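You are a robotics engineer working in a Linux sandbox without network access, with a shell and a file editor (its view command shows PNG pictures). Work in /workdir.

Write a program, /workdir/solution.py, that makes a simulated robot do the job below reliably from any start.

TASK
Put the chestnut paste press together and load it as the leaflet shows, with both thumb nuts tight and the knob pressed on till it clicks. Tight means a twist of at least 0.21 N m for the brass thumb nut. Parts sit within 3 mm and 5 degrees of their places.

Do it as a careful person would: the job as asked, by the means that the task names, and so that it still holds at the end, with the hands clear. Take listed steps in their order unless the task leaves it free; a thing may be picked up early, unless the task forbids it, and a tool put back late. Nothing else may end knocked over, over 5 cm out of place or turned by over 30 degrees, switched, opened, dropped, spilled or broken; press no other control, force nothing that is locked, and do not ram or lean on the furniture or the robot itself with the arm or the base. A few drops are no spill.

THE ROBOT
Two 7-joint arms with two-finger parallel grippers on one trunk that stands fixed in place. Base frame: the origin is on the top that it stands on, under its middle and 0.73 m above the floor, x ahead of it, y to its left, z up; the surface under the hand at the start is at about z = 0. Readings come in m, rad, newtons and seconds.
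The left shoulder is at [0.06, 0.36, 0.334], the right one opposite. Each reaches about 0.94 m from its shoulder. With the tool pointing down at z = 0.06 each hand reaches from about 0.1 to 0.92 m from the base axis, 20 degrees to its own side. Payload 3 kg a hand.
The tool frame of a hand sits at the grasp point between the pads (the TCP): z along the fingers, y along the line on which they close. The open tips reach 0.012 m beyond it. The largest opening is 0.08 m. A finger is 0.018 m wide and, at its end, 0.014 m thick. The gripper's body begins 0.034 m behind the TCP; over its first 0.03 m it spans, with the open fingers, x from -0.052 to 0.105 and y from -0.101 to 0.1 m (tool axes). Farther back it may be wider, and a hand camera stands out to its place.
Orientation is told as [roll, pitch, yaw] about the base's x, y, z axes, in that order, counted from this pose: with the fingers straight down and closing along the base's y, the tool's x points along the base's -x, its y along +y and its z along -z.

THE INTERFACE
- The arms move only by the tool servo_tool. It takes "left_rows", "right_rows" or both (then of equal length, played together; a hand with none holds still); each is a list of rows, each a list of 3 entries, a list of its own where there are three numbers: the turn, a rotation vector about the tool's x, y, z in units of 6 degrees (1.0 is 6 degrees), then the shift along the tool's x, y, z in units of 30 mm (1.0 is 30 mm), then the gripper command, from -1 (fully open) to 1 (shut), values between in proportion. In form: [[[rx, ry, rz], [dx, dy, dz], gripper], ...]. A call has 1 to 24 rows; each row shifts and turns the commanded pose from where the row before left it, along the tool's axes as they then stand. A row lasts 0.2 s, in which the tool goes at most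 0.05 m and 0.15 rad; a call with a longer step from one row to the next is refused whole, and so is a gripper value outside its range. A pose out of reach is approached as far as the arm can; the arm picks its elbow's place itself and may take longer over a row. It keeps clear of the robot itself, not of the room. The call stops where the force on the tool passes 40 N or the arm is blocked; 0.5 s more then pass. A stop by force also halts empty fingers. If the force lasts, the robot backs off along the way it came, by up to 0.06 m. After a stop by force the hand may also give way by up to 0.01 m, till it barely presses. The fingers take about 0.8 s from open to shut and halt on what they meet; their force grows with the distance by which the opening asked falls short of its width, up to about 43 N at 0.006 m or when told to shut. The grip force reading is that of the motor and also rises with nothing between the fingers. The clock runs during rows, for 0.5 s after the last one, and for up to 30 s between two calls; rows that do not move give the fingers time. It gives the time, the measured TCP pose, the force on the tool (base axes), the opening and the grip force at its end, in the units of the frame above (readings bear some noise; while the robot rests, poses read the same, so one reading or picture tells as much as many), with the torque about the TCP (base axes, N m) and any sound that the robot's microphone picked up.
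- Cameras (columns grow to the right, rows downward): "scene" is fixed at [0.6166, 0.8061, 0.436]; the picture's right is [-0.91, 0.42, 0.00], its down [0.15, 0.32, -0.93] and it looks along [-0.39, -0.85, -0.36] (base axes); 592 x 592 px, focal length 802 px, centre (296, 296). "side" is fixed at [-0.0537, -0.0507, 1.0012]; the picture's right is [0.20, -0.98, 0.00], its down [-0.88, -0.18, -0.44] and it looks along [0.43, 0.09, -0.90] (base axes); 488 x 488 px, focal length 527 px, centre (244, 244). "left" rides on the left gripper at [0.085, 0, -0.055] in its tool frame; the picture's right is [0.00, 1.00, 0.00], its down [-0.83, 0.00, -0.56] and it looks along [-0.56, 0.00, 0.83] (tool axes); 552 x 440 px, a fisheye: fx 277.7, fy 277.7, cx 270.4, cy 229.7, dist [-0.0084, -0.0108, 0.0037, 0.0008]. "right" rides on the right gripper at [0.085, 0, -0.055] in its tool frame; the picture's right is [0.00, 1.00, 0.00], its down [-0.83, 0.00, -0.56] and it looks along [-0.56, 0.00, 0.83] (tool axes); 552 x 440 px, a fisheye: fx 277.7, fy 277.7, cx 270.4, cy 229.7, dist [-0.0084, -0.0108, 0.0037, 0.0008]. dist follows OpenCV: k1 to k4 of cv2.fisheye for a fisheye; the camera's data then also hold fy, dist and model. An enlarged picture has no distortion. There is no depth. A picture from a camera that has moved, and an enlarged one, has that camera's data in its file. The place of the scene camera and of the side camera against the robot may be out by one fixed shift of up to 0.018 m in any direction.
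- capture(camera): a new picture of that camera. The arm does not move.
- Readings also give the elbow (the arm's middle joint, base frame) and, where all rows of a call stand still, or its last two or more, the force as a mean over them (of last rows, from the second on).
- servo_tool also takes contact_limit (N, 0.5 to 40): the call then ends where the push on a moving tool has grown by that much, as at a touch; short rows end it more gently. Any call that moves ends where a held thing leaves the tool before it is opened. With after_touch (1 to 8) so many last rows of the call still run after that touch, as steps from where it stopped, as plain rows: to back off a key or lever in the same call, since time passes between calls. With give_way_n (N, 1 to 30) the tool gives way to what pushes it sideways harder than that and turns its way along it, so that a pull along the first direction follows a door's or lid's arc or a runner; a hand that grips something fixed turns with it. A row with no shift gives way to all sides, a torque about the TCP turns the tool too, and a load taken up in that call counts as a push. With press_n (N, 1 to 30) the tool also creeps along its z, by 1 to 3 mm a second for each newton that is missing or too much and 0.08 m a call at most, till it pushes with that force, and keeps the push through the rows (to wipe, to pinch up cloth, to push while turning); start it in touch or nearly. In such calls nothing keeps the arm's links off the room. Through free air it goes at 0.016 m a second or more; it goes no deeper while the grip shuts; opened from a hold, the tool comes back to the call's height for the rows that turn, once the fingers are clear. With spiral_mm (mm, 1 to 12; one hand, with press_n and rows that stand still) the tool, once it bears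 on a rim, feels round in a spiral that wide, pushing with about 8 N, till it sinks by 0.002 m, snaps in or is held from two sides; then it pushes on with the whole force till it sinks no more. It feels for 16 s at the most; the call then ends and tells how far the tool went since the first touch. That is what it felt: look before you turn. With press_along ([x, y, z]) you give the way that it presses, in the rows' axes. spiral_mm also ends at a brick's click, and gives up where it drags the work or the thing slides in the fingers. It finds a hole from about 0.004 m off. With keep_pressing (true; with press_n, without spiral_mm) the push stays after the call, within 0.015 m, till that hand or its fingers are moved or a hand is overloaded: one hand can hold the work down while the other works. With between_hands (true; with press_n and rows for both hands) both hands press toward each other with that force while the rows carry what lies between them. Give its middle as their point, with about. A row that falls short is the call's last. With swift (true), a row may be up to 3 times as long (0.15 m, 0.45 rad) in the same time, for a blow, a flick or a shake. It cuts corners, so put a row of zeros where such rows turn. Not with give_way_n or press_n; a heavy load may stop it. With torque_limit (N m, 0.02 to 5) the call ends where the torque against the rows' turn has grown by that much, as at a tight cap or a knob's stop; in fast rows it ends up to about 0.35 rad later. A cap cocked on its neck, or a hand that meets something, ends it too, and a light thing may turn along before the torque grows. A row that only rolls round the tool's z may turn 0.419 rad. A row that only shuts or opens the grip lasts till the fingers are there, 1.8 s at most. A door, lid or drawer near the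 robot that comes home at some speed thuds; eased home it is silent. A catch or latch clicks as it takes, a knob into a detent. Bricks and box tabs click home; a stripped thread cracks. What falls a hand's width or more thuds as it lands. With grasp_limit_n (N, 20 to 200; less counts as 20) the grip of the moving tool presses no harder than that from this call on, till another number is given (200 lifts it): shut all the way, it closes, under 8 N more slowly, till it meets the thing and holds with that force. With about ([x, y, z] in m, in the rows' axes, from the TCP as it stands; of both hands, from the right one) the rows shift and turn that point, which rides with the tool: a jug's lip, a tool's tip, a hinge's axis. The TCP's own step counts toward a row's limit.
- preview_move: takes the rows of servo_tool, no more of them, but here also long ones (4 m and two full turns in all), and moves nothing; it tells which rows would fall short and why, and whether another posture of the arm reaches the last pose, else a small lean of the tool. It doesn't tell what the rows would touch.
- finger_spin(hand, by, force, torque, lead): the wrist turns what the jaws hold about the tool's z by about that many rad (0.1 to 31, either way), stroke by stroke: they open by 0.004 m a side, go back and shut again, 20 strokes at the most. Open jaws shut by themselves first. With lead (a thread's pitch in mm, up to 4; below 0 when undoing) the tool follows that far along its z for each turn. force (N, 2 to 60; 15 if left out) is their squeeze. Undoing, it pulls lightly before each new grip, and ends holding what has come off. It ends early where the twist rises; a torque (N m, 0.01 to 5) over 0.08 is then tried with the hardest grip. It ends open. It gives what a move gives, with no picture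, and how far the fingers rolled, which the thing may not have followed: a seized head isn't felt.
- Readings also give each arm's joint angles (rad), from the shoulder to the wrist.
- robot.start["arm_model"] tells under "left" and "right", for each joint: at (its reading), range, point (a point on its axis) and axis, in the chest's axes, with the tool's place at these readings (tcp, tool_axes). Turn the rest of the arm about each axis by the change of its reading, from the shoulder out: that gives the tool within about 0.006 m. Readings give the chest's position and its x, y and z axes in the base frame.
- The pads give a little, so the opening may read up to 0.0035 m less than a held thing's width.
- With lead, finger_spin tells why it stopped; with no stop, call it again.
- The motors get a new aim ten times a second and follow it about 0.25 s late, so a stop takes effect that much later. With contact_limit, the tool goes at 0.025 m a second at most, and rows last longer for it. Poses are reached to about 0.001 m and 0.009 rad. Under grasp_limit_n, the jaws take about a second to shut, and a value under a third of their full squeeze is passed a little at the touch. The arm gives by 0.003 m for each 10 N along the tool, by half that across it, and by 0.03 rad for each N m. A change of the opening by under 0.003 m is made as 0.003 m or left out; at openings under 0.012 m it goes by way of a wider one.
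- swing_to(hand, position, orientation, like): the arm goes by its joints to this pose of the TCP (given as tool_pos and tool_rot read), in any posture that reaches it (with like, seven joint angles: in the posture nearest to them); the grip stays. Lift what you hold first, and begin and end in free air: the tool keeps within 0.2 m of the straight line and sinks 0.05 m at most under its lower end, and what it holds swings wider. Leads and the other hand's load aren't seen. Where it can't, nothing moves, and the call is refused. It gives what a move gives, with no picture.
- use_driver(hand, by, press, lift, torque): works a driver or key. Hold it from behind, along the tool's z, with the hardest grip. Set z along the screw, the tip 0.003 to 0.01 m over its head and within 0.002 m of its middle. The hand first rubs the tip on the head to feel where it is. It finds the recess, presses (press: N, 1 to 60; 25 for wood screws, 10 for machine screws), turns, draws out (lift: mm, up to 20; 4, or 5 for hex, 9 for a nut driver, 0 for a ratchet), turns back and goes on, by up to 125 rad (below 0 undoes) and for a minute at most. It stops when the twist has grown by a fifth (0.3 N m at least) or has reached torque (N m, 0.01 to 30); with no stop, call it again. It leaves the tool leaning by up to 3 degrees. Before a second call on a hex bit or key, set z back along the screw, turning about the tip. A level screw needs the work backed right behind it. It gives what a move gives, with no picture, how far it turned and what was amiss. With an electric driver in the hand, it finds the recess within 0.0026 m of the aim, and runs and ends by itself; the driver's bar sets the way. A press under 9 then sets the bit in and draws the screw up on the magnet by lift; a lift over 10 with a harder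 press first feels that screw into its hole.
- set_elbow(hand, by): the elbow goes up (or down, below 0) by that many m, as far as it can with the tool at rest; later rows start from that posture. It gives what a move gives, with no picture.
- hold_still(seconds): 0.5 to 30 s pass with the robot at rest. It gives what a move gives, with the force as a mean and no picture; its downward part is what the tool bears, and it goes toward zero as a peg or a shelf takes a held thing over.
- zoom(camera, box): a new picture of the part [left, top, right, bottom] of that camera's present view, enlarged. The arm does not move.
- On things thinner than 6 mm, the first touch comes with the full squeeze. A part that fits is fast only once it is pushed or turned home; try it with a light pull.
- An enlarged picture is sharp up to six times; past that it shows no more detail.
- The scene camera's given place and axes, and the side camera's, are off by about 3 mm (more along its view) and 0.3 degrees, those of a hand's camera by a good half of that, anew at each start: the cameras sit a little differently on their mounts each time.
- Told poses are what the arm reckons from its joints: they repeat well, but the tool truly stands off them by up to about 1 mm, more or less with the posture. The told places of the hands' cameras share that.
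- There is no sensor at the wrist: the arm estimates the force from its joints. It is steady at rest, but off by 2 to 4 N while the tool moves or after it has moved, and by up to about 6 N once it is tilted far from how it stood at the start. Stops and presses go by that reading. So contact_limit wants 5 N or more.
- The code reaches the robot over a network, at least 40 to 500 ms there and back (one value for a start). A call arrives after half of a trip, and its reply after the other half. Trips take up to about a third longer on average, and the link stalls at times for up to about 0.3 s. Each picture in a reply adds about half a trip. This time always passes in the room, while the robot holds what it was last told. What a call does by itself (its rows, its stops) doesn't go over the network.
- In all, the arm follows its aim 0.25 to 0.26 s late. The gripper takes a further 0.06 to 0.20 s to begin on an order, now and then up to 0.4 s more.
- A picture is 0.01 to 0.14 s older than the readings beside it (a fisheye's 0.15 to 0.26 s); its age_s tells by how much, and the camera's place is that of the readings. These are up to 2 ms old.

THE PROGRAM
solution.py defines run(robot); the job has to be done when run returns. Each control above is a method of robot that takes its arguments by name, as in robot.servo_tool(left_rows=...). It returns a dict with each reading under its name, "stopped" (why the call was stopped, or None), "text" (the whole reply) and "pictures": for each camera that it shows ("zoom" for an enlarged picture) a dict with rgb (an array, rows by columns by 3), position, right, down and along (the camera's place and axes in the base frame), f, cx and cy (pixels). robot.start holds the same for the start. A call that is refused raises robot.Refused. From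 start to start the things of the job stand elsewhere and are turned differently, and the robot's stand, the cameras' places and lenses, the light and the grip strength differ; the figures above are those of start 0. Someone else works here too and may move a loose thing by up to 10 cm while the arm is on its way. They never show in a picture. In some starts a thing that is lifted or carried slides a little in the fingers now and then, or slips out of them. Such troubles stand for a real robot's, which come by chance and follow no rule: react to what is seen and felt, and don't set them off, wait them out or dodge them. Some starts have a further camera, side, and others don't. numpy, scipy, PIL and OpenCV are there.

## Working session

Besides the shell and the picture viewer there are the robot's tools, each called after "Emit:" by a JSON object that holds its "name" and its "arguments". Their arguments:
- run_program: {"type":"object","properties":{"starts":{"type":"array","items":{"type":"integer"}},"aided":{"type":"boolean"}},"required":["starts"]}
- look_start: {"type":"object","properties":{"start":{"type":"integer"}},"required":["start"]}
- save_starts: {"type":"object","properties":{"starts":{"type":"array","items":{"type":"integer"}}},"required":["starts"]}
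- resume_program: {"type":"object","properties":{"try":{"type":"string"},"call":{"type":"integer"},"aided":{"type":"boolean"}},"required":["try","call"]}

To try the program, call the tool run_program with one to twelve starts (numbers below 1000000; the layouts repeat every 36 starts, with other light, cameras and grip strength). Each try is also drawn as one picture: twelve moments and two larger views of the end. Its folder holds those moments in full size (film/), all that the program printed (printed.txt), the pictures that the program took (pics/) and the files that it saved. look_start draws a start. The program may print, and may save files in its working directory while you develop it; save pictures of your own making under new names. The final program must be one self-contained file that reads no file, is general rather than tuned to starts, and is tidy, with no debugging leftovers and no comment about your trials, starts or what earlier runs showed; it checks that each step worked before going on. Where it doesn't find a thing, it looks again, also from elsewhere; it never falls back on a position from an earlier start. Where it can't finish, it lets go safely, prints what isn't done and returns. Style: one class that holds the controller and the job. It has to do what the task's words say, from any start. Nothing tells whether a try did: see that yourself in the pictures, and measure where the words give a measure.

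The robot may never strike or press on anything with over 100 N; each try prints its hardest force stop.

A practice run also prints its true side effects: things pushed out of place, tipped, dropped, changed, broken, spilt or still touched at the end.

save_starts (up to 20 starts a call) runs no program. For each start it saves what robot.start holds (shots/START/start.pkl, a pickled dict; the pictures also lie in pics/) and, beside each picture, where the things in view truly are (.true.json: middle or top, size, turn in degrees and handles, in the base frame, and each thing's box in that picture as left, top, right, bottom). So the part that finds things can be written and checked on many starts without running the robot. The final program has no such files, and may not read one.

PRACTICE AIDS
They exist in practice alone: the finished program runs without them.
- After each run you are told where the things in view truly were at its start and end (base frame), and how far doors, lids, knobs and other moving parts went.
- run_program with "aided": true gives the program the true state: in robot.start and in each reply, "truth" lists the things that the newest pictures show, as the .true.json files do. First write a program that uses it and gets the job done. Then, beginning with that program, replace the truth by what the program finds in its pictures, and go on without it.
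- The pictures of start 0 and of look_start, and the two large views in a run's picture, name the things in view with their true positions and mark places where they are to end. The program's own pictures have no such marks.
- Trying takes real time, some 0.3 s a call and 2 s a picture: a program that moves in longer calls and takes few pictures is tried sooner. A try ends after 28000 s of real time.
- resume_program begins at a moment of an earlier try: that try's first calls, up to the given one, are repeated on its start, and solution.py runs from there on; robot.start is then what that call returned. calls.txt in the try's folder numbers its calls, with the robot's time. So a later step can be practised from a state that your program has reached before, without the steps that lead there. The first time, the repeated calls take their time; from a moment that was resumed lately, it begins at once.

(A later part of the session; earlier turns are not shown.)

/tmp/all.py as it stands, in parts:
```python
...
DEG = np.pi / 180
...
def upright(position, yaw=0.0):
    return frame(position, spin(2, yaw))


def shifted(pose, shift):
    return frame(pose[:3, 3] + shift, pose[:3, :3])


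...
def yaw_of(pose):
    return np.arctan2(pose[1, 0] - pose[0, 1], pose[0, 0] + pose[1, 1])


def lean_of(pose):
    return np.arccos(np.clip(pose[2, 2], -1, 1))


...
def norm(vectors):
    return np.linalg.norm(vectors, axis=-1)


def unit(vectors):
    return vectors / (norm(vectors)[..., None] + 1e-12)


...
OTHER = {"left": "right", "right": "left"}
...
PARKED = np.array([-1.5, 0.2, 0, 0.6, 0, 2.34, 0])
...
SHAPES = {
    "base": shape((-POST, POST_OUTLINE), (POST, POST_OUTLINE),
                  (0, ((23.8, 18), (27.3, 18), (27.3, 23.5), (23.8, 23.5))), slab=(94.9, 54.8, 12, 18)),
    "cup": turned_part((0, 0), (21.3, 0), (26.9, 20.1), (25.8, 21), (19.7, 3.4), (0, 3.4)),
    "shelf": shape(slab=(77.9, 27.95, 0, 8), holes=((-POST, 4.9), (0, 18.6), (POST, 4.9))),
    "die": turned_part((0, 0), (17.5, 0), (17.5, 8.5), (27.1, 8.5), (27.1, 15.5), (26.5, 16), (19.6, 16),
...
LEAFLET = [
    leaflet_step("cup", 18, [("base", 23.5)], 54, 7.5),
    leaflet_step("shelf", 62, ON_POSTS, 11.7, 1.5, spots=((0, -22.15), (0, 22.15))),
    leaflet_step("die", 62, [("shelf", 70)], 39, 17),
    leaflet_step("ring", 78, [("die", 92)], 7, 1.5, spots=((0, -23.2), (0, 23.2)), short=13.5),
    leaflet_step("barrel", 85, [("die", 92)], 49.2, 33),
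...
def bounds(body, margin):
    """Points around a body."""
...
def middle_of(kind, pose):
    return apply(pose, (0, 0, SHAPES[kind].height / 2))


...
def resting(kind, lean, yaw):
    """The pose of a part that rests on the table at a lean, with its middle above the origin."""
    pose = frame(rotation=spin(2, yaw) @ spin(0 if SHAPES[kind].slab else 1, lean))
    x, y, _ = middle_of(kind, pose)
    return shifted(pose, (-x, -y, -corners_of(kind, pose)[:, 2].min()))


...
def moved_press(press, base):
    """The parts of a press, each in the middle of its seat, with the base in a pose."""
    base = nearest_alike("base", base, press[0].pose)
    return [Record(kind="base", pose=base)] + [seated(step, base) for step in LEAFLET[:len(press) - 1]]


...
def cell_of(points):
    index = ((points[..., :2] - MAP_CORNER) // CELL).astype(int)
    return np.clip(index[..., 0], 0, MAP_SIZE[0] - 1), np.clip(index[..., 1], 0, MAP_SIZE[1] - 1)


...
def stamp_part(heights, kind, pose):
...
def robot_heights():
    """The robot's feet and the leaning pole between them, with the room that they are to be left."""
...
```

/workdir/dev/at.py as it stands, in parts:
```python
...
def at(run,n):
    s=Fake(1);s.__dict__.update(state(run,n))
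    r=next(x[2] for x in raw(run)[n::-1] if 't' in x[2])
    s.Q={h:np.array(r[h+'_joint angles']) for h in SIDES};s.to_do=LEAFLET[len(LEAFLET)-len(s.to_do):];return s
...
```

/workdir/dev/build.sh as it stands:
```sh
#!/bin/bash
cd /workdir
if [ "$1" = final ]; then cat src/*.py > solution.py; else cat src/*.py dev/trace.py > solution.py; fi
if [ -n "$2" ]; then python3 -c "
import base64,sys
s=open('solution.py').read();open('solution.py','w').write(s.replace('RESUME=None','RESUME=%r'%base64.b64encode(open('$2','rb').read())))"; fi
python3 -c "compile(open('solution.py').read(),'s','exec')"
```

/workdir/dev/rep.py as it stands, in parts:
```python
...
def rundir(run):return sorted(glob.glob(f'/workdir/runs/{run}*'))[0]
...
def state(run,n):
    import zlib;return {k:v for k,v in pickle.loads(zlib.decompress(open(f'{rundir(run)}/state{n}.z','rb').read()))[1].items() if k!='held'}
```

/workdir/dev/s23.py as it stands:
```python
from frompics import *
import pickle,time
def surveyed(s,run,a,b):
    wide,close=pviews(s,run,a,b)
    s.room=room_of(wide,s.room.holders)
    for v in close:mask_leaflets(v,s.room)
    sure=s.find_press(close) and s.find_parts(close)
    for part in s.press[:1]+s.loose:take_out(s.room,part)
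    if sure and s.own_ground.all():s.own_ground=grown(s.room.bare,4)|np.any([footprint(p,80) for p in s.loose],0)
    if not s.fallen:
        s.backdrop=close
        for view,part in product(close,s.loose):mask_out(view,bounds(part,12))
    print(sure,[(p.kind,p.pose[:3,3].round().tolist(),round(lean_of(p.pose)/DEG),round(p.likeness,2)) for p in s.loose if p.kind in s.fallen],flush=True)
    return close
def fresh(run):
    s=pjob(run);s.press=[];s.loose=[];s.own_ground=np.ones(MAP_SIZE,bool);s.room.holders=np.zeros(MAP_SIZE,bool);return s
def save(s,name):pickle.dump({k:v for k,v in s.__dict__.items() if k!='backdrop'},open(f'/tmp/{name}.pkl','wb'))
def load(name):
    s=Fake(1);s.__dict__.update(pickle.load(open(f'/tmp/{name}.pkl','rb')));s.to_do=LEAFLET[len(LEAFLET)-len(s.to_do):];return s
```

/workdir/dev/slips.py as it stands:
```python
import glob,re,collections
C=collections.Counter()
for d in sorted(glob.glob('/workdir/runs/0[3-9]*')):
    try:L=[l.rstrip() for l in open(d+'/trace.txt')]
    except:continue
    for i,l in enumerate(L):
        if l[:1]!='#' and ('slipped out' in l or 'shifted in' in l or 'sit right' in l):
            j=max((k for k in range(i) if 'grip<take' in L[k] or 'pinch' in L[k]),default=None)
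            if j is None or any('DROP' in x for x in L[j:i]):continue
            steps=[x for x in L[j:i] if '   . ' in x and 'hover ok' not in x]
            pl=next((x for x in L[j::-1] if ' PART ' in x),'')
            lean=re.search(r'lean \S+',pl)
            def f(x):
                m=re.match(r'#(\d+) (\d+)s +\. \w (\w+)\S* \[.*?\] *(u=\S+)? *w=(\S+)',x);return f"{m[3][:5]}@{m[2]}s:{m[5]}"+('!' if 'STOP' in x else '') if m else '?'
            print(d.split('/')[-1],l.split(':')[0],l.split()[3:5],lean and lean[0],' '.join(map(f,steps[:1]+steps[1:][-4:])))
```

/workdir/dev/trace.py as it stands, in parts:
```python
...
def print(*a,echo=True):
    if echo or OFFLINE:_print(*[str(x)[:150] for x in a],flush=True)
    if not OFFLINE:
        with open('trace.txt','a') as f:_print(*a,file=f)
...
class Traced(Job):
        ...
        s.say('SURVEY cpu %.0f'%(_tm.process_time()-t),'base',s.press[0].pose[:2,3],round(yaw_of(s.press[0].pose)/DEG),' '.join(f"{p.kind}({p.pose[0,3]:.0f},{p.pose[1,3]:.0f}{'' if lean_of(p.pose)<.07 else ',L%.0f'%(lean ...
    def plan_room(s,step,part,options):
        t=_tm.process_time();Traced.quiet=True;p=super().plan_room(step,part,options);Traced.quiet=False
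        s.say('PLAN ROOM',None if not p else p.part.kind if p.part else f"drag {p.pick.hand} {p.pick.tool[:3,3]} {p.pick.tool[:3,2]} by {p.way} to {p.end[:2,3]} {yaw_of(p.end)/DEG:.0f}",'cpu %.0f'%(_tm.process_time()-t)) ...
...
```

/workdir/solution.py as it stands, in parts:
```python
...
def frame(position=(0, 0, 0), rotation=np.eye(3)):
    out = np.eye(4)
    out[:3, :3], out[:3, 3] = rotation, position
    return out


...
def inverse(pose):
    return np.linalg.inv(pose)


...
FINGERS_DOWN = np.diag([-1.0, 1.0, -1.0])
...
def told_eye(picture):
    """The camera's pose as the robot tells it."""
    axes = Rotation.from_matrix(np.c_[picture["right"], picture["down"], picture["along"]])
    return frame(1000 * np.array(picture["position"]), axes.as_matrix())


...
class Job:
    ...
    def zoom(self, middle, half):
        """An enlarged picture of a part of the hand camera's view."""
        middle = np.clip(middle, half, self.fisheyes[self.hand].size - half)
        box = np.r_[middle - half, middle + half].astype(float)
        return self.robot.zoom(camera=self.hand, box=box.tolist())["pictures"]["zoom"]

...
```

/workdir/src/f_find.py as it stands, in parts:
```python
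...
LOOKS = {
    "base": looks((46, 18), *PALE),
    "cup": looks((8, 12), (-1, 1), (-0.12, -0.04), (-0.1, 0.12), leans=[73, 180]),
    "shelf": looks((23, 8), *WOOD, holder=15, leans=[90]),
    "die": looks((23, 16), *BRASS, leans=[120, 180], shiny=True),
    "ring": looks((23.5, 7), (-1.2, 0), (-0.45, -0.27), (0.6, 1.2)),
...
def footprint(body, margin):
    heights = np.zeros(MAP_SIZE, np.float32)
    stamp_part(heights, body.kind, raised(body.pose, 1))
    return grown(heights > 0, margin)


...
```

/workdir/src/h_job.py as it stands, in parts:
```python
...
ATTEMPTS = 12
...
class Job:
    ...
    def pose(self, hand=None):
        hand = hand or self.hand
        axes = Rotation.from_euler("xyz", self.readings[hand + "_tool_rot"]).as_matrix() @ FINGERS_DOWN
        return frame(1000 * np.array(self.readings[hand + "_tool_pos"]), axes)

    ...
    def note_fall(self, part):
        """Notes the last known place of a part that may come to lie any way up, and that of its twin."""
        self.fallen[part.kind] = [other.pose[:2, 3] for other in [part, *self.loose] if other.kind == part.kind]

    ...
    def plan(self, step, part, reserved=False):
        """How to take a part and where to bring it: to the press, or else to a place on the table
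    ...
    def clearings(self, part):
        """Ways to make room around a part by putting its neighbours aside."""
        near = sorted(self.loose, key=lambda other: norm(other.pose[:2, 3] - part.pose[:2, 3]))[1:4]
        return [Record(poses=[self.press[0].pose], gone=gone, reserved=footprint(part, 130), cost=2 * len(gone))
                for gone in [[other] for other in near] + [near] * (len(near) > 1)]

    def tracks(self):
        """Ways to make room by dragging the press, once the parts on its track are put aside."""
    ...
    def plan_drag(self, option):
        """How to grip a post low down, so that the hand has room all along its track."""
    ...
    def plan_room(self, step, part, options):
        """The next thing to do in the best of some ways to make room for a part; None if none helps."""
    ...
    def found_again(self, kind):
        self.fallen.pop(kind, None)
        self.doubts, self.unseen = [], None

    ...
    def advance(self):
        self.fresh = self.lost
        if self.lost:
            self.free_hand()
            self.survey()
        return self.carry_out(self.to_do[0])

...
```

```bash
cd /workdir && python3 dev/slips.py | cut -c1-190 | tail -32; grep -n "def bounds" -A12 src/*.py; grep -n "def footprint" -A7 src/*.py; head -30 dev/fallcases.py | cut -c1-220
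```

```text
054_start52 cup ['slipped', 'out'] lean 0.2/0 grip@124s:52.3 rise@131s:0.0
054_start52 shelf ['slipped', 'out'] lean 0.3/0 grip@261s:9.1 rise@264s:9.1 swing@270s:0.0
054_start55 ring ['not', 'sit'] lean 0.3/0 grip@610s:6.7 swing@616s:5.9 hover@617s:5.9 go_do@619s:5.9 go_do@621s:5.9
054_start55 barrel ['slipped', 'out'] lean 0.4/0 grip@805s:49.0 rise@811s:0.0
054_start55 barrel ['slipped', 'out'] lean 0.4/0 grip@1537s:48.4 rise@1543s:0.0
054_start55 piston ['slipped', 'out'] lean 0.0/0 grip@1799s:11.9 rise@1804s:0.0
054_start55 nut ['slipped', 'out'] lean 0.0/0 grip@2154s:26.8 rise@2159s:0.0
054_start55 nut ['slipped', 'out'] lean 0.1/180 grip@2263s:26.8 rise@2266s:26.8 swing@2271s:0.0
054_start72 ring ['not', 'sit'] lean 0.0/0 grip@324s:7.3 swing@328s:6.0 hover@329s:6.0 go_do@331s:6.0 go_do@332s:6.0
054_start72 barrel ['slipped', 'out'] lean 0.4/0 grip@480s:48.4 rise@486s:0.0
054_start72 piston ['shifted', 'in'] lean 0.0/0 grip@658s:11.8 rise@664s:6.7
055_start38 ring ['slipped', 'out'] lean 0.1/0 grip@283s:7.5 rise@286s:7.5 swing@293s:0.0
055_start38 nut ['slipped', 'out'] lean 0.0/0 grip@968s:26.6 rise@971s:26.6 swing@977s:0.0
055_start52 shelf ['slipped', 'out'] lean 0.2/0 grip@249s:9.1 rise@255s:0.0
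055_start52 knob ['slipped', 'out'] lean 0.0/0 grip@1380s:36.4 rise@1386s:0.0
056_start55 shelf ['slipped', 'out'] lean 0.1/0 grip@320s:8.5 rise@323s:8.5 swing@328s:0.0
056_start55 shelf ['not', 'sit'] lean 2.8/5 grip@422s:9.0 swing@427s:8.8 hover@428s:8.8 go_do@430s:8.8 go_do@431s:8.8
056_start55 shelf ['slipped', 'out'] lean 2.1/0 grip@596s:8.5 rise@599s:8.5 swing@606s:0.0
056_start73 cup ['slipped', 'out'] lean 177.9/180 grip@195s:49.0 rise@200s:0.0
056_start73 cup ['shifted', 'in'] lean 177.8/180 grip@300s:47.9 rise@306s:42.2
056_start73 cup ['slipped', 'out'] None grip@473s:50.7 rise@479s:0.0
056_start73 cup ['shifted', 'in'] lean 179.0/180 grip@627s:51.7 rise@633s:46.2
056_start73 ring ['slipped', 'out'] lean 0.1/0 grip@1139s:7.5 rise@1142s:7.5 swing@1149s:0.0
056_start75 bar ['slipped', 'out'] lean 0.2/0 grip@876s:33.3 rise@881s:0.0
057_start55 shelf ['slipped', 'out'] lean 0.2/0 grip@210s:9.0 rise@215s:0.0
057_start55 barrel ['slipped', 'out'] lean 0.4/0 grip@637s:49.0 rise@643s:0.0
057_start55 sleeve ['slipped', 'out'] lean 0.2/0 grip@1588s:16.9 inser@1647s:16.0 rise@1649s:16.0 swing@1659s:16.0 swing@1664s:0.0
057_start55 sleeve ['slipped', 'out'] lean 0.1/0 grip@2190s:16.6 rise@2195s:0.0
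057_start73 nut ['slipped', 'out'] lean 0.0/0 grip@920s:27.2 rise@925s:0.0
057_start78 barrel ['slipped', 'out'] lean 0.3/0 grip@532s:47.9 rise@536s:47.9 swing@540s:0.0
058_start81 cup ['slipped', 'out'] lean 0.1/0 grip@84s:52.8 swing@93s:52.8 swing@94s:52.8 hover@95s:52.8 go_do@100s:0.9
058_start81 nut ['slipped', 'out'] lean 0.0/0 grip@1899s:26.4 rise@1905s:0.0
src/c_parts.py:139:def bounds(body, margin):
src/c_parts.py-140-    """Points around a body."""
src/c_parts.py-141-    form = SHAPES[body.kind]
src/c_parts.py-142-    if form.slab:
src/c_parts.py-143-        a, b = np.add(form.slab[:2], margin)
src/c_parts.py-144-        outline = box_skin((-a, a, -b, b, 0, 0), 15)
src/c_parts.py-145-    else:
src/c_parts.py-146-        outline = circle(form.radius + margin, count=12)
src/c_parts.py-147-    return apply(body.pose, np.vstack([outline, outline + (0, 0, form.height)]))
src/c_parts.py-148-
src/c_parts.py-149-
src/c_parts.py-150-def corners_of(kind, pose):
src/c_parts.py-151-    return apply(pose, SHAPES[kind].corners)
src/f_find.py:249:def footprint(body, margin):
src/f_find.py-250-    heights = np.zeros(MAP_SIZE, np.float32)
src/f_find.py-251-    stamp_part(heights, body.kind, raised(body.pose, 1))
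src/f_find.py-252-    return grown(heights > 0, margin)
src/f_find.py-253-
src/f_find.py-254-
src/f_find.py-255-def take_out(room, part):
src/f_find.py-256-    """Takes a part out of the room's map and lowers what it rests on to the height of a holder."""
from plantest3 import *
def case(kind,lean,seed):
    rng=np.random.default_rng(seed)
    st=rng.choice([3,4,5,6,7,8,9,10,12,14,17]);s=first(st);k=[x.kind for x in LEAFLET].index(kind)
    s.to_do=LEAFLET[k:];s.press=moved_press([s.press[0]]*(k+1),s.press[0].pose);s.loose=[p for p in s.loose if p.kind in[x.kind for x in s.to_do]]
    p=next(p for p in s.loose if p.kind==kind);x0=p.pose[:3,3]*(1,1,0)
    H=np.maximum(s.room.heights,robot_heights())
    for q in s.loose+s.press:
        if q is not p:stamp_part(H,q.kind,q.pose)
    while True:
        p.pose=shifted(resting(kind,lean*DEG,rng.uniform(0,6.28)),x0+np.r_[rng.normal(0,60,2),0])
        if not H[cell_of(corners_of(kind,p.pose))].any():break
    return s,LEAFLET[k],p
if __name__=='__main__':
    ims=[]
    for kind,lean in [('sleeve',90),('piston',100),('barrel',90),('paste',90)]:
        r=[]
        for seed in range(30):
            s,step,p=case(kind,lean,seed);t=time.time();pl=s.plan(step,p);r.append('%.0f'%pl.cost+('/%.0fs'%(time.time()-t) if pl.cost>40 else ''))
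            if pl.cost==np.inf:
                H=np.maximum(s.room.heights,robot_heights())
                for q in s.loose+s.press:stamp_part(H,q.kind,q.pose)
                im=cv2.applyColorMap((np.sqrt(np.clip(H,0,300)/300)*255).astype(np.uint8),cv2.COLORMAP_TURBO)[...,::-1].copy()
                im[footprint(p,0)]=255
                i,j=cell_of(p.pose[:3,3]);ims.append(cv2.resize(im[i-80:i+80,j-80:j+80][::-1,::-1].copy(),(320,320),interpolation=0))
        print(kind,r,flush=True)
    sheet(ims,320,4)
```

```bash
cd /workdir && dev/e <<'EOF'
sub('H','''        base, options = self.press[0].pose, []
        fixed = ~self.room.bare & ~np.any([footprint(other, 20) for other in self.loose + self.press], 0)
''','''        base, around, options = self.press[0].pose, ~footprint(self.press[0], 14), []
        spots = [footprint(other, 8) & around for other in self.loose]
        fixed = ~self.room.bare & ~np.any([footprint(other, 20) for other in self.loose + self.press], 0)
''')
sub('H','''(robot_heights() > 0) & ~footprint(self.press[0], 14)
''','''(robot_heights() > 0) & around
''')
sub('H','''                gone = [other for other in self.loose if track[cell_of(bounds(other, 8))].any()]
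''','''                gone = [other for other, spot in zip(self.loose, spots) if track[spot].any()]
''')
sub('H','''            plans = [self.plan_drag(option)] if len(option.poses) > 1 else []
''','''            if stuck and any(other is part for other in option.gone):
                continue
            plans = [self.plan_drag(option)] if len(option.poses) > 1 else []
''')
sub('H','''    def plan_room(self, step, part, options):
        """The next thing to do in the best of some ways to make room for a part; None if none helps."""
        steps, best, least = {step.kind: step for step in LEAFLET}, None, np.inf
        for option in sorted(options, key=lambda option: option.cost):
''','''    def plan_room(self, step, part, stuck):
        """The next thing to do in the best way to make room for a part, which may be stuck where it is;
        None if nothing helps."""
        steps, best, least = {step.kind: step for step in LEAFLET}, None, np.inf
        for option in sorted(self.tracks() + (self.clearings(part) if stuck else []), key=lambda option: option.cost):
''')
sub('H','''self.plan_room(step, parts[0], self.tracks() + self.clearings(parts[0]) * int(stuck))''','''self.plan_room(step, parts[0], stuck)''')
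sub('H','ATTEMPTS = 12','ATTEMPTS = 15')
EOF
sed -n 255,270p src/f_find.py
cat > dev/monte.py <<'EOF'
# planner-level Monte Carlo of fallen parts in real rooms
from at import *
import time,pickle,re
RUNS=[d.split('/')[-1] for d in sorted(glob.glob('/workdir/runs/04[6-9]*')+glob.glob('/workdir/runs/05[0578]*')) if os.path.exists(d+'/trace.txt')]
class Sim(Fake):
    def survey(s):s.lost=False;s.log.append('S')
    def free_hand(s):pass
    def grip(s,*a,**k):pass
    def use(s,hand,angle=PARKED[0]):s.Q[OTHER[hand]]=np.r_[angle,PARKED[1:]];s.hand=hand
    def hover(s,way):s.Q[s.hand]=way.high;return True
    def rise(s):pass
    def take(s,step,part,pick):
        s.room.bare|=footprint(part,20)&~s.room.holders&(s.room.heights<1)&~footprint(s.press[0],3);s.loose=[p for p in s.loose if p is not part];s.load=Record(part=part,step=step);s.found_again(part.kind)
    def fit_in(s,step,put):s.log.append('IN');return True
    def set_down(s,put):
        p=s.load.part;p.pose=put.stance;k=p.kind;l=lean_of(p.pose)
        if s.load.step not in LEAFLET:s.note_fall(p);s.lost=True
        if SHAPES[k].slab or l<np.arctan2(SHAPES[k].tubes[0,2],SHAPES[k].height/2):p.pose=upright(middle_of(k,p.pose)*(1,1,0),yaw_of(p.pose))
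        elif min(abs(LOOKS[k].leans-l))>.05:p.pose=shifted(resting(k,min(LOOKS[k].leans[LOOKS[k].leans>.5],key=lambda x:abs(x-l)),1.),middle_of(k,p.pose)*(1,1,0))
        s.loose.append(p);s.load=None;s.log.append(f'{k}>{lean_of(p.pose)/DEG:.0f}')
    def drag(s,plan):s.room.bare|=footprint(s.press[0],15)&(s.room.heights<1);s.press=moved_press(s.press,plan.end);s.lost=True;s.log.append('drag')
def case(seed):
    rng=np.random.default_rng(seed)
    while True:
        run=rng.choice(RUNS);k=rng.integers(14)
        S=sorted(int(f.split('state')[-1][:-2]) for f in glob.glob(rundir(run)+'/state*.z'));n=next((n for n in S if len(state(run,n)['to_do'])==14-k),None)
        if n:break
    s=at(run,n);s.__class__=Sim;s.log=[];s.shunned=[];s.fallen={};s.unseen=None;s.vague=set();s.doubts=[];kind=LEAFLET[k].kind
    p=next(p for p in s.loose if p.kind==kind);x0=p.pose[:3,3]*(1,1,0);way=(s.press[0].pose[:3,3]-x0)*(1,1,0)
    H=np.maximum(s.room.heights,robot_heights())
    for q in s.loose+s.press:
        if q is not p:stamp_part(H,q.kind,q.pose)
    while True:
        lean=0 if SHAPES[kind].slab else rng.choice([0,*LOOKS[kind].leans[LOOKS[kind].leans>.5]]) if kind not in('sleeve','piston') else LOOKS[kind].leans[0]
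        p.pose=shifted(resting(kind,lean,rng.uniform(0,6.28)),x0+unit(way)*min(norm(way),300)*max(rng.uniform(-.5,1),0)+np.r_[rng.normal(0,50,2),0])
        if not H[footprint(p,0)].any():break
    s.note_fall(p);s.lost=True;s.troubles=1
    return s,p,f'{seed} {run[:3]}_{run[9:]} {kind} L{lean/DEG:.0f} {p.pose[:2,3].round()}'
def plot(s,p,r=110):
    H=np.maximum(s.room.heights,robot_heights())
    for q in s.loose+s.press:stamp_part(H,q.kind,q.pose)
    im=cv2.applyColorMap((np.sqrt(np.clip(H,0,300)/300)*255).astype(np.uint8),cv2.COLORMAP_TURBO)[...,::-1].copy()
    im[footprint(p,0)]=255;i,j=cell_of(p.pose[:3,3]);im=np.pad(im,((r,r),(r,r),(0,0)));return cv2.resize(im[i:i+2*r,j:j+2*r][::-1,::-1].copy(),(440,440),interpolation=0)
def solve(s):
    while s.troubles<ATTEMPTS:
        try:
            if s.advance():return True
        except RuntimeError as e:s.log.append(str(e));return False
        s.troubles+=1 if s.lost else .5
if __name__=='__main__':
    for seed in eval(sys.argv[1]):
        s,p,tag=case(seed);t=time.time();ok=solve(s)
        print('ok  ' if ok else 'FAIL',tag,' '.join(s.log),'%.0fs'%(time.time()-t),flush=True)
EOF
sed -i 's/^import time,pickle,re/import time,pickle,re,os/' dev/monte.py; cd dev; export OMP_NUM_THREADS=1 OPENBLAS_NUM_THREADS=1; (timeout 560 python3 monte.py "range(0,400,2)" > /tmp/m0.txt 2>&1 &) ; timeout 560 python3 monte.py "range(1,400,2)" > /tmp/m1.txt 2>&1; cat /tmp/m[01].txt | wc -l;  cat /tmp/m[01].txt | grep -v "\] S IN\|\] S \w*>0 S IN\|\] S \w*>0 IN" | cut -c1-170
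```

```text
def take_out(room, part):
    """Takes a part out of the room's map and lowers what it rests on to the height of a holder."""
    own = footprint(part, 6)
    if corners_of(part.kind, part.pose)[:, 2].min() > 3 or part.kind == "paste":
        _, labels = cv2.connectedComponents(room.lesser.astype(np.uint8))
        room.holders |= room.lesser & np.isin(labels, labels[own]) & footprint(part, 60)
    else:
        room.bare |= own
    np.minimum(room.heights, HOLDER_TOP, out=room.heights, where=room.lesser & grown(room.holders, 10))
    room.heights[own & (room.heights <= TALLEST)] = 0
149
ok   0 057_78 sleeve L90 [281. 248.] S sleeve>90 S sleeve>0 S IN 6s
ok   4 055_52 knob L180 [ 502. -130.] S knob>97 S knob>0 S IN 4s
ok   10 048_39 die L180 [200. -35.] S die>120 S die>0 S IN 3s
ok   14 048_43 nut L90 [364. -85.] S drag S nut>0 S nut>0 IN 109s
ok   16 057_73 piston L102 [ 582. -185.] S piston>102 S piston>0 S IN 4s
ok   22 055_38 die L180 [148.  37.] S die>120 S die>0 S IN 2s
ok   36 049_15 die L180 [262.  85.] S die>120 S die>0 S IN 3s
ok   38 047_19 piston L102 [ 514. -218.] S piston>102 S piston>0 S IN 4s
ok   42 049_38 nut L180 [433.   7.] S nut>90 S nut>0 S IN 3s
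ok   46 047_18 shelf L0 [305. 419.] S drag S shelf>0 IN 83s
ok   52 058_77 sleeve L90 [331.  25.] S sleeve>90 S sleeve>0 S IN 8s
FAIL 68 048_40 bar L0 [169. 324.] S no hand can bring it to its place 122s
ok   82 055_52 knob L97 [341.  21.] S knob>97 S knob>0 S IN 4s
ok   86 058_77 sleeve L90 [361.  -8.] S sleeve>90 S sleeve>0 S IN 4s
ok   88 050_36 die L180 [219. 127.] S die>120 S die>0 S IN 2s
ok   110 047_19 bar L0 [278. 162.] S drag S IN 40s
ok   116 047_19 die L180 [ 157. -165.] S die>120 S die>0 S IN 2s
ok   120 047_19 cup L73 [125.  15.] S cup>73 S cup>0 S IN 3s
ok   126 048_40 cup L180 [199. -44.] S cup>73 S cup>0 S IN 3s
ok   130 055_52 piston L102 [384.  82.] S piston>102 S piston>0 S IN 3s
ok   9 049_16 nut L180 [366.  57.] S nut>90 S nut>0 S IN 4s
ok   13 058_55 nut L180 [ 365. -394.] S nut>90 S nut>0 S IN 3s
ok   21 048_40 bush L62 [ 522. -475.] S bush>62 S bush>0 S IN 3s
ok   25 050_36 die L180 [297. 206.] S die>120 S die>0 S IN 3s
ok   29 058_74 cup L73 [138.  64.] S cup>73 S cup>0 S IN 2s
ok   31 050_36 cup L180 [ 174. -244.] S cup>73 S cup>0 S cup>0 IN 11s
ok   35 046_17 barrel L90 [ 510. -352.] S barrel>90 S barrel>0 S IN 4s
ok   41 055_38 knob L180 [261. -38.] S knob>97 S knob>0 S IN 3s
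ok   43 049_16 cup L73 [43. 58.] S cup>73 S cup>0 S IN 4s
ok   45 058_74 sleeve L90 [464. 158.] S drag S sleeve>90 S sleeve>0 S IN 217s
ok   47 049_38 piston L102 [290. -65.] S piston>102 S piston>0 S IN 3s
ok   51 049_15 knob L180 [ 298. -370.] S knob>97 S knob>0 S IN 2s
ok   53 055_55 cup L73 [180. -17.] S cup>73 S cup>0 S IN 3s
ok   65 047_17 cup L73 [458. -29.] S cup>73 S cup>0 S IN 3s
ok   67 057_55 paste L90 [ 442. -286.] S paste>90 S paste>0 S IN 2s
ok   73 057_73 piston L102 [ 560. -168.] S piston>102 S piston>102 S piston>0 S IN 4s
ok   75 055_38 die L120 [189.  55.] S die>120 S die>0 S IN 3s
ok   81 046_14 piston L102 [ 300. -317.] S piston>102 S piston>0 S IN 2s
ok   85 055_42 cup L180 [139. 244.] S cup>73 S cup>0 S IN 3s
ok   97 055_38 die L180 [ 176. -123.] S die>120 S die>0 S IN 2s
ok   105 048_39 sleeve L90 [239. 255.] S drag S sleeve>0 S IN 39s
ok   111 049_42 die L180 [224. 145.] S die>120 S die>0 S IN 3s
ok   113 048_40 cup L180 [292. 115.] S cup>73 S cup>0 S IN 2s
ok   119 049_16 knob L97 [ 587. -108.] S knob>97 S knob>0 S IN 5s
ok   121 048_39 sleeve L90 [341. 390.] S sleeve>90 S sleeve>0 S IN 4s
ok   127 050_36 cup L180 [ 158. -141.] S cup>73 S cup>0 S cup>0 IN 11s
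ok   135 049_42 sleeve L90 [281. 382.] S sleeve>0 sleeve>0 S IN 17s
ok   141 049_15 bush L180 [ 133. -168.] S bush>90 S bush>0 S IN 3s
ok   147 046_14 knob L180 [ 319. -287.] S knob>97 S knob>0 S IN 3s
ok   151 055_52 piston L102 [433.  13.] S piston>102 S piston>0 S IN 4s
ok   153 055_42 knob L97 [288. 229.] S knob>97 S knob>0 S IN 4s
```

```bash
cd /workdir && sed -i 's/k=rng.integers(14)/k=rng.integers(14) if seed<1000 else rng.choice([1,1,7,9])/' dev/monte.py && sed -i 's/def plan_room(s,step,part,options):/def plan_room(s,step,part,stuck):/; s/super().plan_room(step,part,options)/super().plan_room(step,part,stuck)/' dev/trace.py && dev/build.sh && (cd dev; export OMP_NUM_THREADS=1 OPENBLAS_NUM_THREADS=1; (nohup timeout 3000 python3 monte.py "range(1000,1200)" > /tmp/m0.txt 2>&1 &)) ; dev/py <<'EOF'
from s23 import *
from monte import Sim,solve
s=load('s23_0');s.__class__=Sim;s.log=[];s.lost=True;t=time.time();print(solve(s),s.log,time.time()-t,s.press[0].pose[:2,3])
EOF
```

```text
True ['S', 'drag', 'S', 'IN'] 49.74225902557373 [348.17  89.78]
```

```bash
cd /workdir && cat runs/059_start21/printed.txt | head -3; cat > dev/nutfinal.py <<'EOF'
# nut twist in unaided runs: args run x0,y0,yaw0 x0,y0,yaw0 x1,y1,yaw1 x1,y1,yaw1 (true start and end of both nuts)
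from frompics import *
run=sys.argv[1];N=[np.array(a.split(','),float) for a in sys.argv[2:]];T=[]
for f in sorted(glob.glob(rundir(run)+'/pics/*zoom.json'),key=lambda f:int(f.split('/')[-1].split('_')[0])):
    p=json.load(open(f));T.append((int(f.split('/')[-1].split('_')[0]),told_eye(p)@inverse(TOLD['left'])))
yaw=lambda t:yaw_of(t@frame(rotation=FINGERS_DOWN))/DEG
out=[]
for s in N[:2]:
    pos,y,i=s[:2],s[2],0
    while True:
        i=next((k for k in range(i,len(T)-1) if norm(T[k][1][:2,3]-pos)<12 and T[k][1][2,3]<70),None)
        if i is None:out.append('?');break
        j=i+1 if T[i+1][1][2,3]<70 else i+2
        y+=yaw(T[j][1])-yaw(T[i][1]);pos=T[j][1][:2,3]
        if j==i+2:
            e=min(N[2:],key=lambda e:norm(e[:2]-pos));d=(y-e[2])%360
            out.append('%.0f deg past 6 turns = %.2f N m'%(d,.02*d) if norm(e[:2]-pos)<8 else '?');break
        i=j+1
print(run,out)
EOF
cd dev; python3 nutfinal.py 059_start20 356,-122,132 -14,108,76 229,182,178 340,237,11; python3 nutfinal.py 059_start21 214,29,-15 284,-154,169 390,136,4 361,257,-143; python3 nutfinal.py 059_start22 113,147,-107 246,-106,79 345,240,-115 285,348,100; grep -n "^ONLY\|^DROPS\|^RESUME" ../solution.py | cut -c1-40
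```

```text
059_start20 ['21 deg past 6 turns = 0.41 N m', '22 deg past 6 turns = 0.44 N m']
059_start21 ['14 deg past 6 turns = 0.29 N m', '16 deg past 6 turns = 0.31 N m']
059_start22 ['16 deg past 6 turns = 0.33 N m', '17 deg past 6 turns = 0.33 N m']
2341:RESUME=None
2342:ONLY=99
2343:DROPS=()
```

Emit:
{"name": "run_program", "arguments": {"starts": [23,56,79,80], "aided": true}}

```text
start 23: the program ran to its end; ended at 1970 s after 1204 calls; force stops 0; side effects: none; picture: runs/060_start23/film.png
truly, at the start (base frame, m): press base middle [0.336, 0.159, 0.089], turned 0.0 degrees; catch cup middle [0.345, 0.038, 0.01], turned -4.0 degrees; barrel shelf middle [0.278, 0.32, 0.019], turned 4.0 degrees; perforated die middle [0.149, -0.258, 0.015], turned -85.0 degrees; red seal ring middle [0.579, -0.138, 0.004], turned -26.0 degrees; clear barrel middle [0.287, -0.119, 0.025], turned 72.0 degrees; chestnut paste roll middle [0.18, 0.241, 0.018], turned 70.0 degrees; piston middle [0.16, 0.113, 0.043], turned 17.0 degrees; long sleeve middle [0.424, 0.334, 0.053], turned -96.0 degrees; long sleeve middle [0.419, 0.278, 0.053], turned -96.0 degrees; top bar middle [0.273, 0.406, 0.02], turned 4.0 degrees; guide bush middle [0.145, -0.029, 0.009], turned -17.0 degrees; brass thumb nut middle [0.354, -0.129, 0.007], turned -33.0 degrees; brass thumb nut middle [0.216, 0.029, 0.007], turned -22.0 degrees; round knob middle [0.492, -0.144, 0.013], turned -174.0 degrees; paste board middle [0.406, -0.035, 0.002], turned -90.0 degrees
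truly, at the end (base frame, m): press base middle [0.336, 0.159, 0.089], turned 1.0 degrees; catch cup middle [0.336, 0.159, 0.028], turned 26.0 degrees; barrel shelf middle [0.336, 0.159, 0.066], turned -179.0 degrees; perforated die middle [0.337, 0.159, 0.077], turned 89.0 degrees; red seal ring middle [0.336, 0.159, 0.082], turned 95.0 degrees; clear barrel middle [0.337, 0.159, 0.11], turned -117.0 degrees; chestnut paste roll middle [0.336, 0.16, 0.109], turned 116.0 degrees; piston middle [0.336, 0.159, 0.169], turned 76.0 degrees; long sleeve middle [0.398, 0.159, 0.111], turned -144.0 degrees; long sleeve middle [0.273, 0.158, 0.111], turned 165.0 degrees; top bar middle [0.335, 0.158, 0.157], turned -180.0 degrees; guide bush middle [0.336, 0.159, 0.161], turned -20.0 degrees; brass thumb nut middle [0.274, 0.158, 0.169], turned -36.0 degrees; brass thumb nut middle [-0.026, -0.051, 0.014], turned 133.0 degrees; round knob middle [0.492, -0.144, 0.013], turned -174.0 degrees
bar: it has slipped out of the fingers
nut: it has slipped out of the fingers
nut: no hand can bring it to its place
nut: no hand can bring it to its place
nut: no hand can bring it to its place
nut: it is not to be seen
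nut: no hand can bring it to its place
nut: no hand can bring it to its place
Not done: nut, knob

start 56: the program ran to its end; ended at 1801 s after 1114 calls; force stops 0; side effects: none; picture: runs/060_start56/film.png
truly, at the start (base frame, m): press base middle [0.284, 0.21, 0.089], turned -153.0 degrees; catch cup middle [0.11, 0.235, 0.01], turned -138.0 degrees; barrel shelf middle [0.242, 0.445, 0.019], turned 1.0 degrees; perforated die middle [0.091, -0.172, 0.015], turned 3.0 degrees; red seal ring middle [0.331, -0.024, 0.004], turned 87.0 degrees; clear barrel middle [0.334, -0.204, 0.025], turned 82.0 degrees; chestnut paste roll middle [0.283, 0.047, 0.018], turned 120.0 degrees; piston middle [0.449, -0.017, 0.043], turned -141.0 degrees; long sleeve middle [0.381, 0.518, 0.053], turned -92.0 degrees; long sleeve middle [0.38, 0.462, 0.053], turned -92.0 degrees; top bar middle [0.241, 0.531, 0.02], turned 1.0 degrees; guide bush middle [0.114, -0.056, 0.009], turned 26.0 degrees; brass thumb nut middle [0.356, -0.122, 0.007], turned 132.0 degrees; brass thumb nut middle [-0.014, 0.108, 0.007], turned 76.0 degrees; round knob middle [0.498, -0.126, 0.013], turned 18.0 degrees; peg block middle [0.381, 0.49, 0.015], turned -92.0 degrees
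truly, at the end (base frame, m): press base middle [0.284, 0.21, 0.089], turned -153.0 degrees; catch cup middle [0.284, 0.209, 0.028], turned -142.0 degrees; barrel shelf middle [0.284, 0.21, 0.066], turned -154.0 degrees; perforated die middle [0.284, 0.21, 0.077], turned 159.0 degrees; red seal ring middle [0.284, 0.21, 0.081], turned 73.0 degrees; clear barrel middle [0.284, 0.21, 0.11], turned -171.0 degrees; chestnut paste roll middle [0.283, 0.211, 0.109], turned 126.0 degrees; piston middle [0.284, 0.211, 0.169], turned -93.0 degrees; long sleeve middle [0.34, 0.238, 0.111], turned 34.0 degrees; long sleeve middle [0.229, 0.183, 0.111], turned 135.0 degrees; top bar middle [0.284, 0.21, 0.157], turned -154.0 degrees; guide bush middle [0.284, 0.211, 0.161], turned -55.0 degrees; brass thumb nut middle [0.229, 0.182, 0.169], turned 114.0 degrees; brass thumb nut middle [0.34, 0.237, 0.169], turned 16.0 degrees; round knob middle [0.284, 0.211, 0.215], turned -25.0 degrees
truly, parts that move: window sash turns from 0 (shut) to 80 (open) degrees: 0 at the start, 0 to 0 on the way, 0 at the end
bar: no hand can bring it to its place

start 79: the program ran to its end; ended at 1299 s after 852 calls; force stops 0; side effects: none; picture: runs/060_start79/film.png
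truly, at the start (base frame, m): press base middle [0.294, 0.07, 0.089], turned 107.0 degrees; catch cup middle [0.203, -0.177, 0.01], turned 141.0 degrees; barrel shelf middle [0.25, 0.269, 0.019], turned -20.0 degrees; perforated die middle [0.073, -0.164, 0.015], turned 167.0 degrees; red seal ring middle [0.427, 0.101, 0.004], turned -106.0 degrees; clear barrel middle [0.459, -0.346, 0.025], turned -128.0 degrees; chestnut paste roll middle [0.336, -0.146, 0.018], turned -164.0 degrees; piston middle [0.152, -0.007, 0.043], turned 55.0 degrees; long sleeve middle [0.414, 0.366, 0.053], turned -88.0 degrees; long sleeve middle [0.417, 0.31, 0.053], turned -88.0 degrees; top bar middle [0.279, 0.35, 0.02], turned -20.0 degrees; guide bush middle [0.302, -0.23, 0.009], turned 113.0 degrees; brass thumb nut middle [0.208, -0.091, 0.007], turned -177.0 degrees; brass thumb nut middle [0.477, -0.204, 0.007], turned 174.0 degrees; round knob middle [0.379, -0.355, 0.013], turned 106.0 degrees; press leaflet middle [0.578, 0.104, 0.133], turned -92.0 degrees
truly, at the end (base frame, m): press base middle [0.294, 0.07, 0.089], turned 107.0 degrees; catch cup middle [0.294, 0.07, 0.028], turned 147.0 degrees; barrel shelf middle [0.293, 0.07, 0.066], turned -73.0 degrees; perforated die middle [0.293, 0.069, 0.077], turned -125.0 degrees; red seal ring middle [0.293, 0.069, 0.081], turned -178.0 degrees; clear barrel middle [0.293, 0.068, 0.11], turned -72.0 degrees; chestnut paste roll middle [0.293, 0.069, 0.109], turned -99.0 degrees; piston middle [0.293, 0.069, 0.169], turned 92.0 degrees; long sleeve middle [0.276, 0.13, 0.111], turned -127.0 degrees; long sleeve middle [0.311, 0.01, 0.111], turned -81.0 degrees; top bar middle [0.293, 0.07, 0.157], turned 107.0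 degrees; guide bush middle [0.293, 0.069, 0.161], turned 122.0 degrees; brass thumb nut middle [0.276, 0.129, 0.169], turned 155.0 degrees; brass thumb nut middle [0.312, 0.011, 0.169], turned -179.0 degrees; round knob middle [0.293, 0.069, 0.215], turned 141.0 degrees
paste: the paste is not where it was

start 80: the program ran to its end; ended at 2015 s after 1145 calls; force stops 0; side effects: none; picture: runs/060_start80/film.png
truly, at the start (base frame, m): press base middle [0.281, 0.182, 0.089], turned 15.0 degrees; catch cup middle [0.035, 0.142, 0.01], turned -44.0 degrees; barrel shelf middle [0.292, 0.352, 0.019], turned 26.0 degrees; perforated die middle [0.238, -0.14, 0.015], turned -136.0 degrees; red seal ring middle [0.31, -0.022, 0.004], turned 159.0 degrees; clear barrel middle [0.103, -0.19, 0.025], turned -86.0 degrees; chestnut paste roll middle [0.406, -0.138, 0.018], turned 142.0 degrees; piston middle [0.366, -0.213, 0.043], turned 20.0 degrees; long sleeve middle [0.417, 0.41, 0.053], turned -93.0 degrees; long sleeve middle [0.414, 0.354, 0.053], turned -93.0 degrees; top bar middle [0.254, 0.43, 0.02], turned 26.0 degrees; guide bush middle [0.339, -0.128, 0.009], turned -116.0 degrees; brass thumb nut middle [0.473, -0.041, 0.007], turned 1.0 degrees; brass thumb nut middle [0.591, -0.07, 0.007], turned -21.0 degrees; round knob middle [0.208, 0.058, 0.013], turned -2.0 degrees; press leaflet middle [0.577, 0.205, 0.133], turned -90.0 degrees
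truly, at the end (base frame, m): press base middle [0.281, 0.182, 0.089], turned 15.0 degrees; catch cup middle [0.281, 0.182, 0.028], turned -123.0 degrees; barrel shelf middle [0.281, 0.181, 0.066], turned 15.0 degrees; perforated die middle [0.282, 0.182, 0.077], turned -152.0 degrees; red seal ring middle [0.281, 0.183, 0.081], turned -169.0 degrees; clear barrel middle [0.282, 0.183, 0.11], turned -98.0 degrees; chestnut paste roll middle [0.28, 0.182, 0.109], turned -163.0 degrees; piston middle [0.281, 0.183, 0.169], turned 94.0 degrees; long sleeve middle [0.341, 0.198, 0.111], turned -19.0 degrees; long sleeve middle [0.221, 0.166, 0.111], turned -93.0 degrees; top bar middle [0.28, 0.181, 0.157], turned -165.0 degrees; guide bush middle [0.281, 0.182, 0.161], turned -83.0 degrees; brass thumb nut middle [0.221, 0.166, 0.169], turned 20.0 degrees; brass thumb nut middle [0.341, 0.198, 0.169], turned -119.0 degrees; round knob middle [0.281, 0.183, 0.215], turned 22.0 degrees
truly, parts that move: window sash turns from 0 (shut) to 80 (open) degrees: 0 at the start, 0 to 0 on the way, 0 at the end
cup: it has slipped out of the fingers
ring: the ring is not where it was
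sleeve: it has slipped out of the fingers
nut: it has slipped out of the fingers
```

```bash
cd /workdir; ls; ls runs | tail -12; grep -c ok /tmp/m0.txt; grep FAIL /tmp/m0.txt | head; wc -l src/*
```

```text
dev
pics
runs
shots
solution.py
src
start0
058_start55
058_start74
058_start77
058_start81
059_start20
059_start21
059_start22
059_start23
060_start23
060_start56
060_start79
060_start80
156
FAIL 1015 050_44 shelf L0 [184. 283.] S no hand can bring it to its place 111s
FAIL 1023 048_39 shelf L0 [217. 412.] S no hand can bring it to its place 78s
FAIL 1057 057_78 shelf L0 [160. 482.] S no hand can bring it to its place 90s
FAIL 1067 046_12 bar L0 [237. 276.] S no hand can bring it to its place 92s
FAIL 1082 046_10 shelf L0 [185. 332.] S no hand can bring it to its place 99s
FAIL 1110 055_52 shelf L0 [219. 303.] S no hand can bring it to its place 149s
FAIL 1116 047_18 bar L0 [303. 434.] S no hand can bring it to its place 75s
FAIL 1123 048_39 shelf L0 [109. 479.] S no hand can bring it to its place 113s
FAIL 1137 057_78 shelf L0 [149. 469.] S no hand can bring it to its place 77s
FAIL 1141 055_52 shelf L0 [180. 286.] S no hand can bring it to its place 175s
    97 src/a_geom.py
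   126 src/b_kin.py
   197 src/c_parts.py
   106 src/d_room.py
   260 src/e_vision.py
   264 src/f_find.py
   223 src/g_plan.py
   962 src/h_job.py
  2235 total
```

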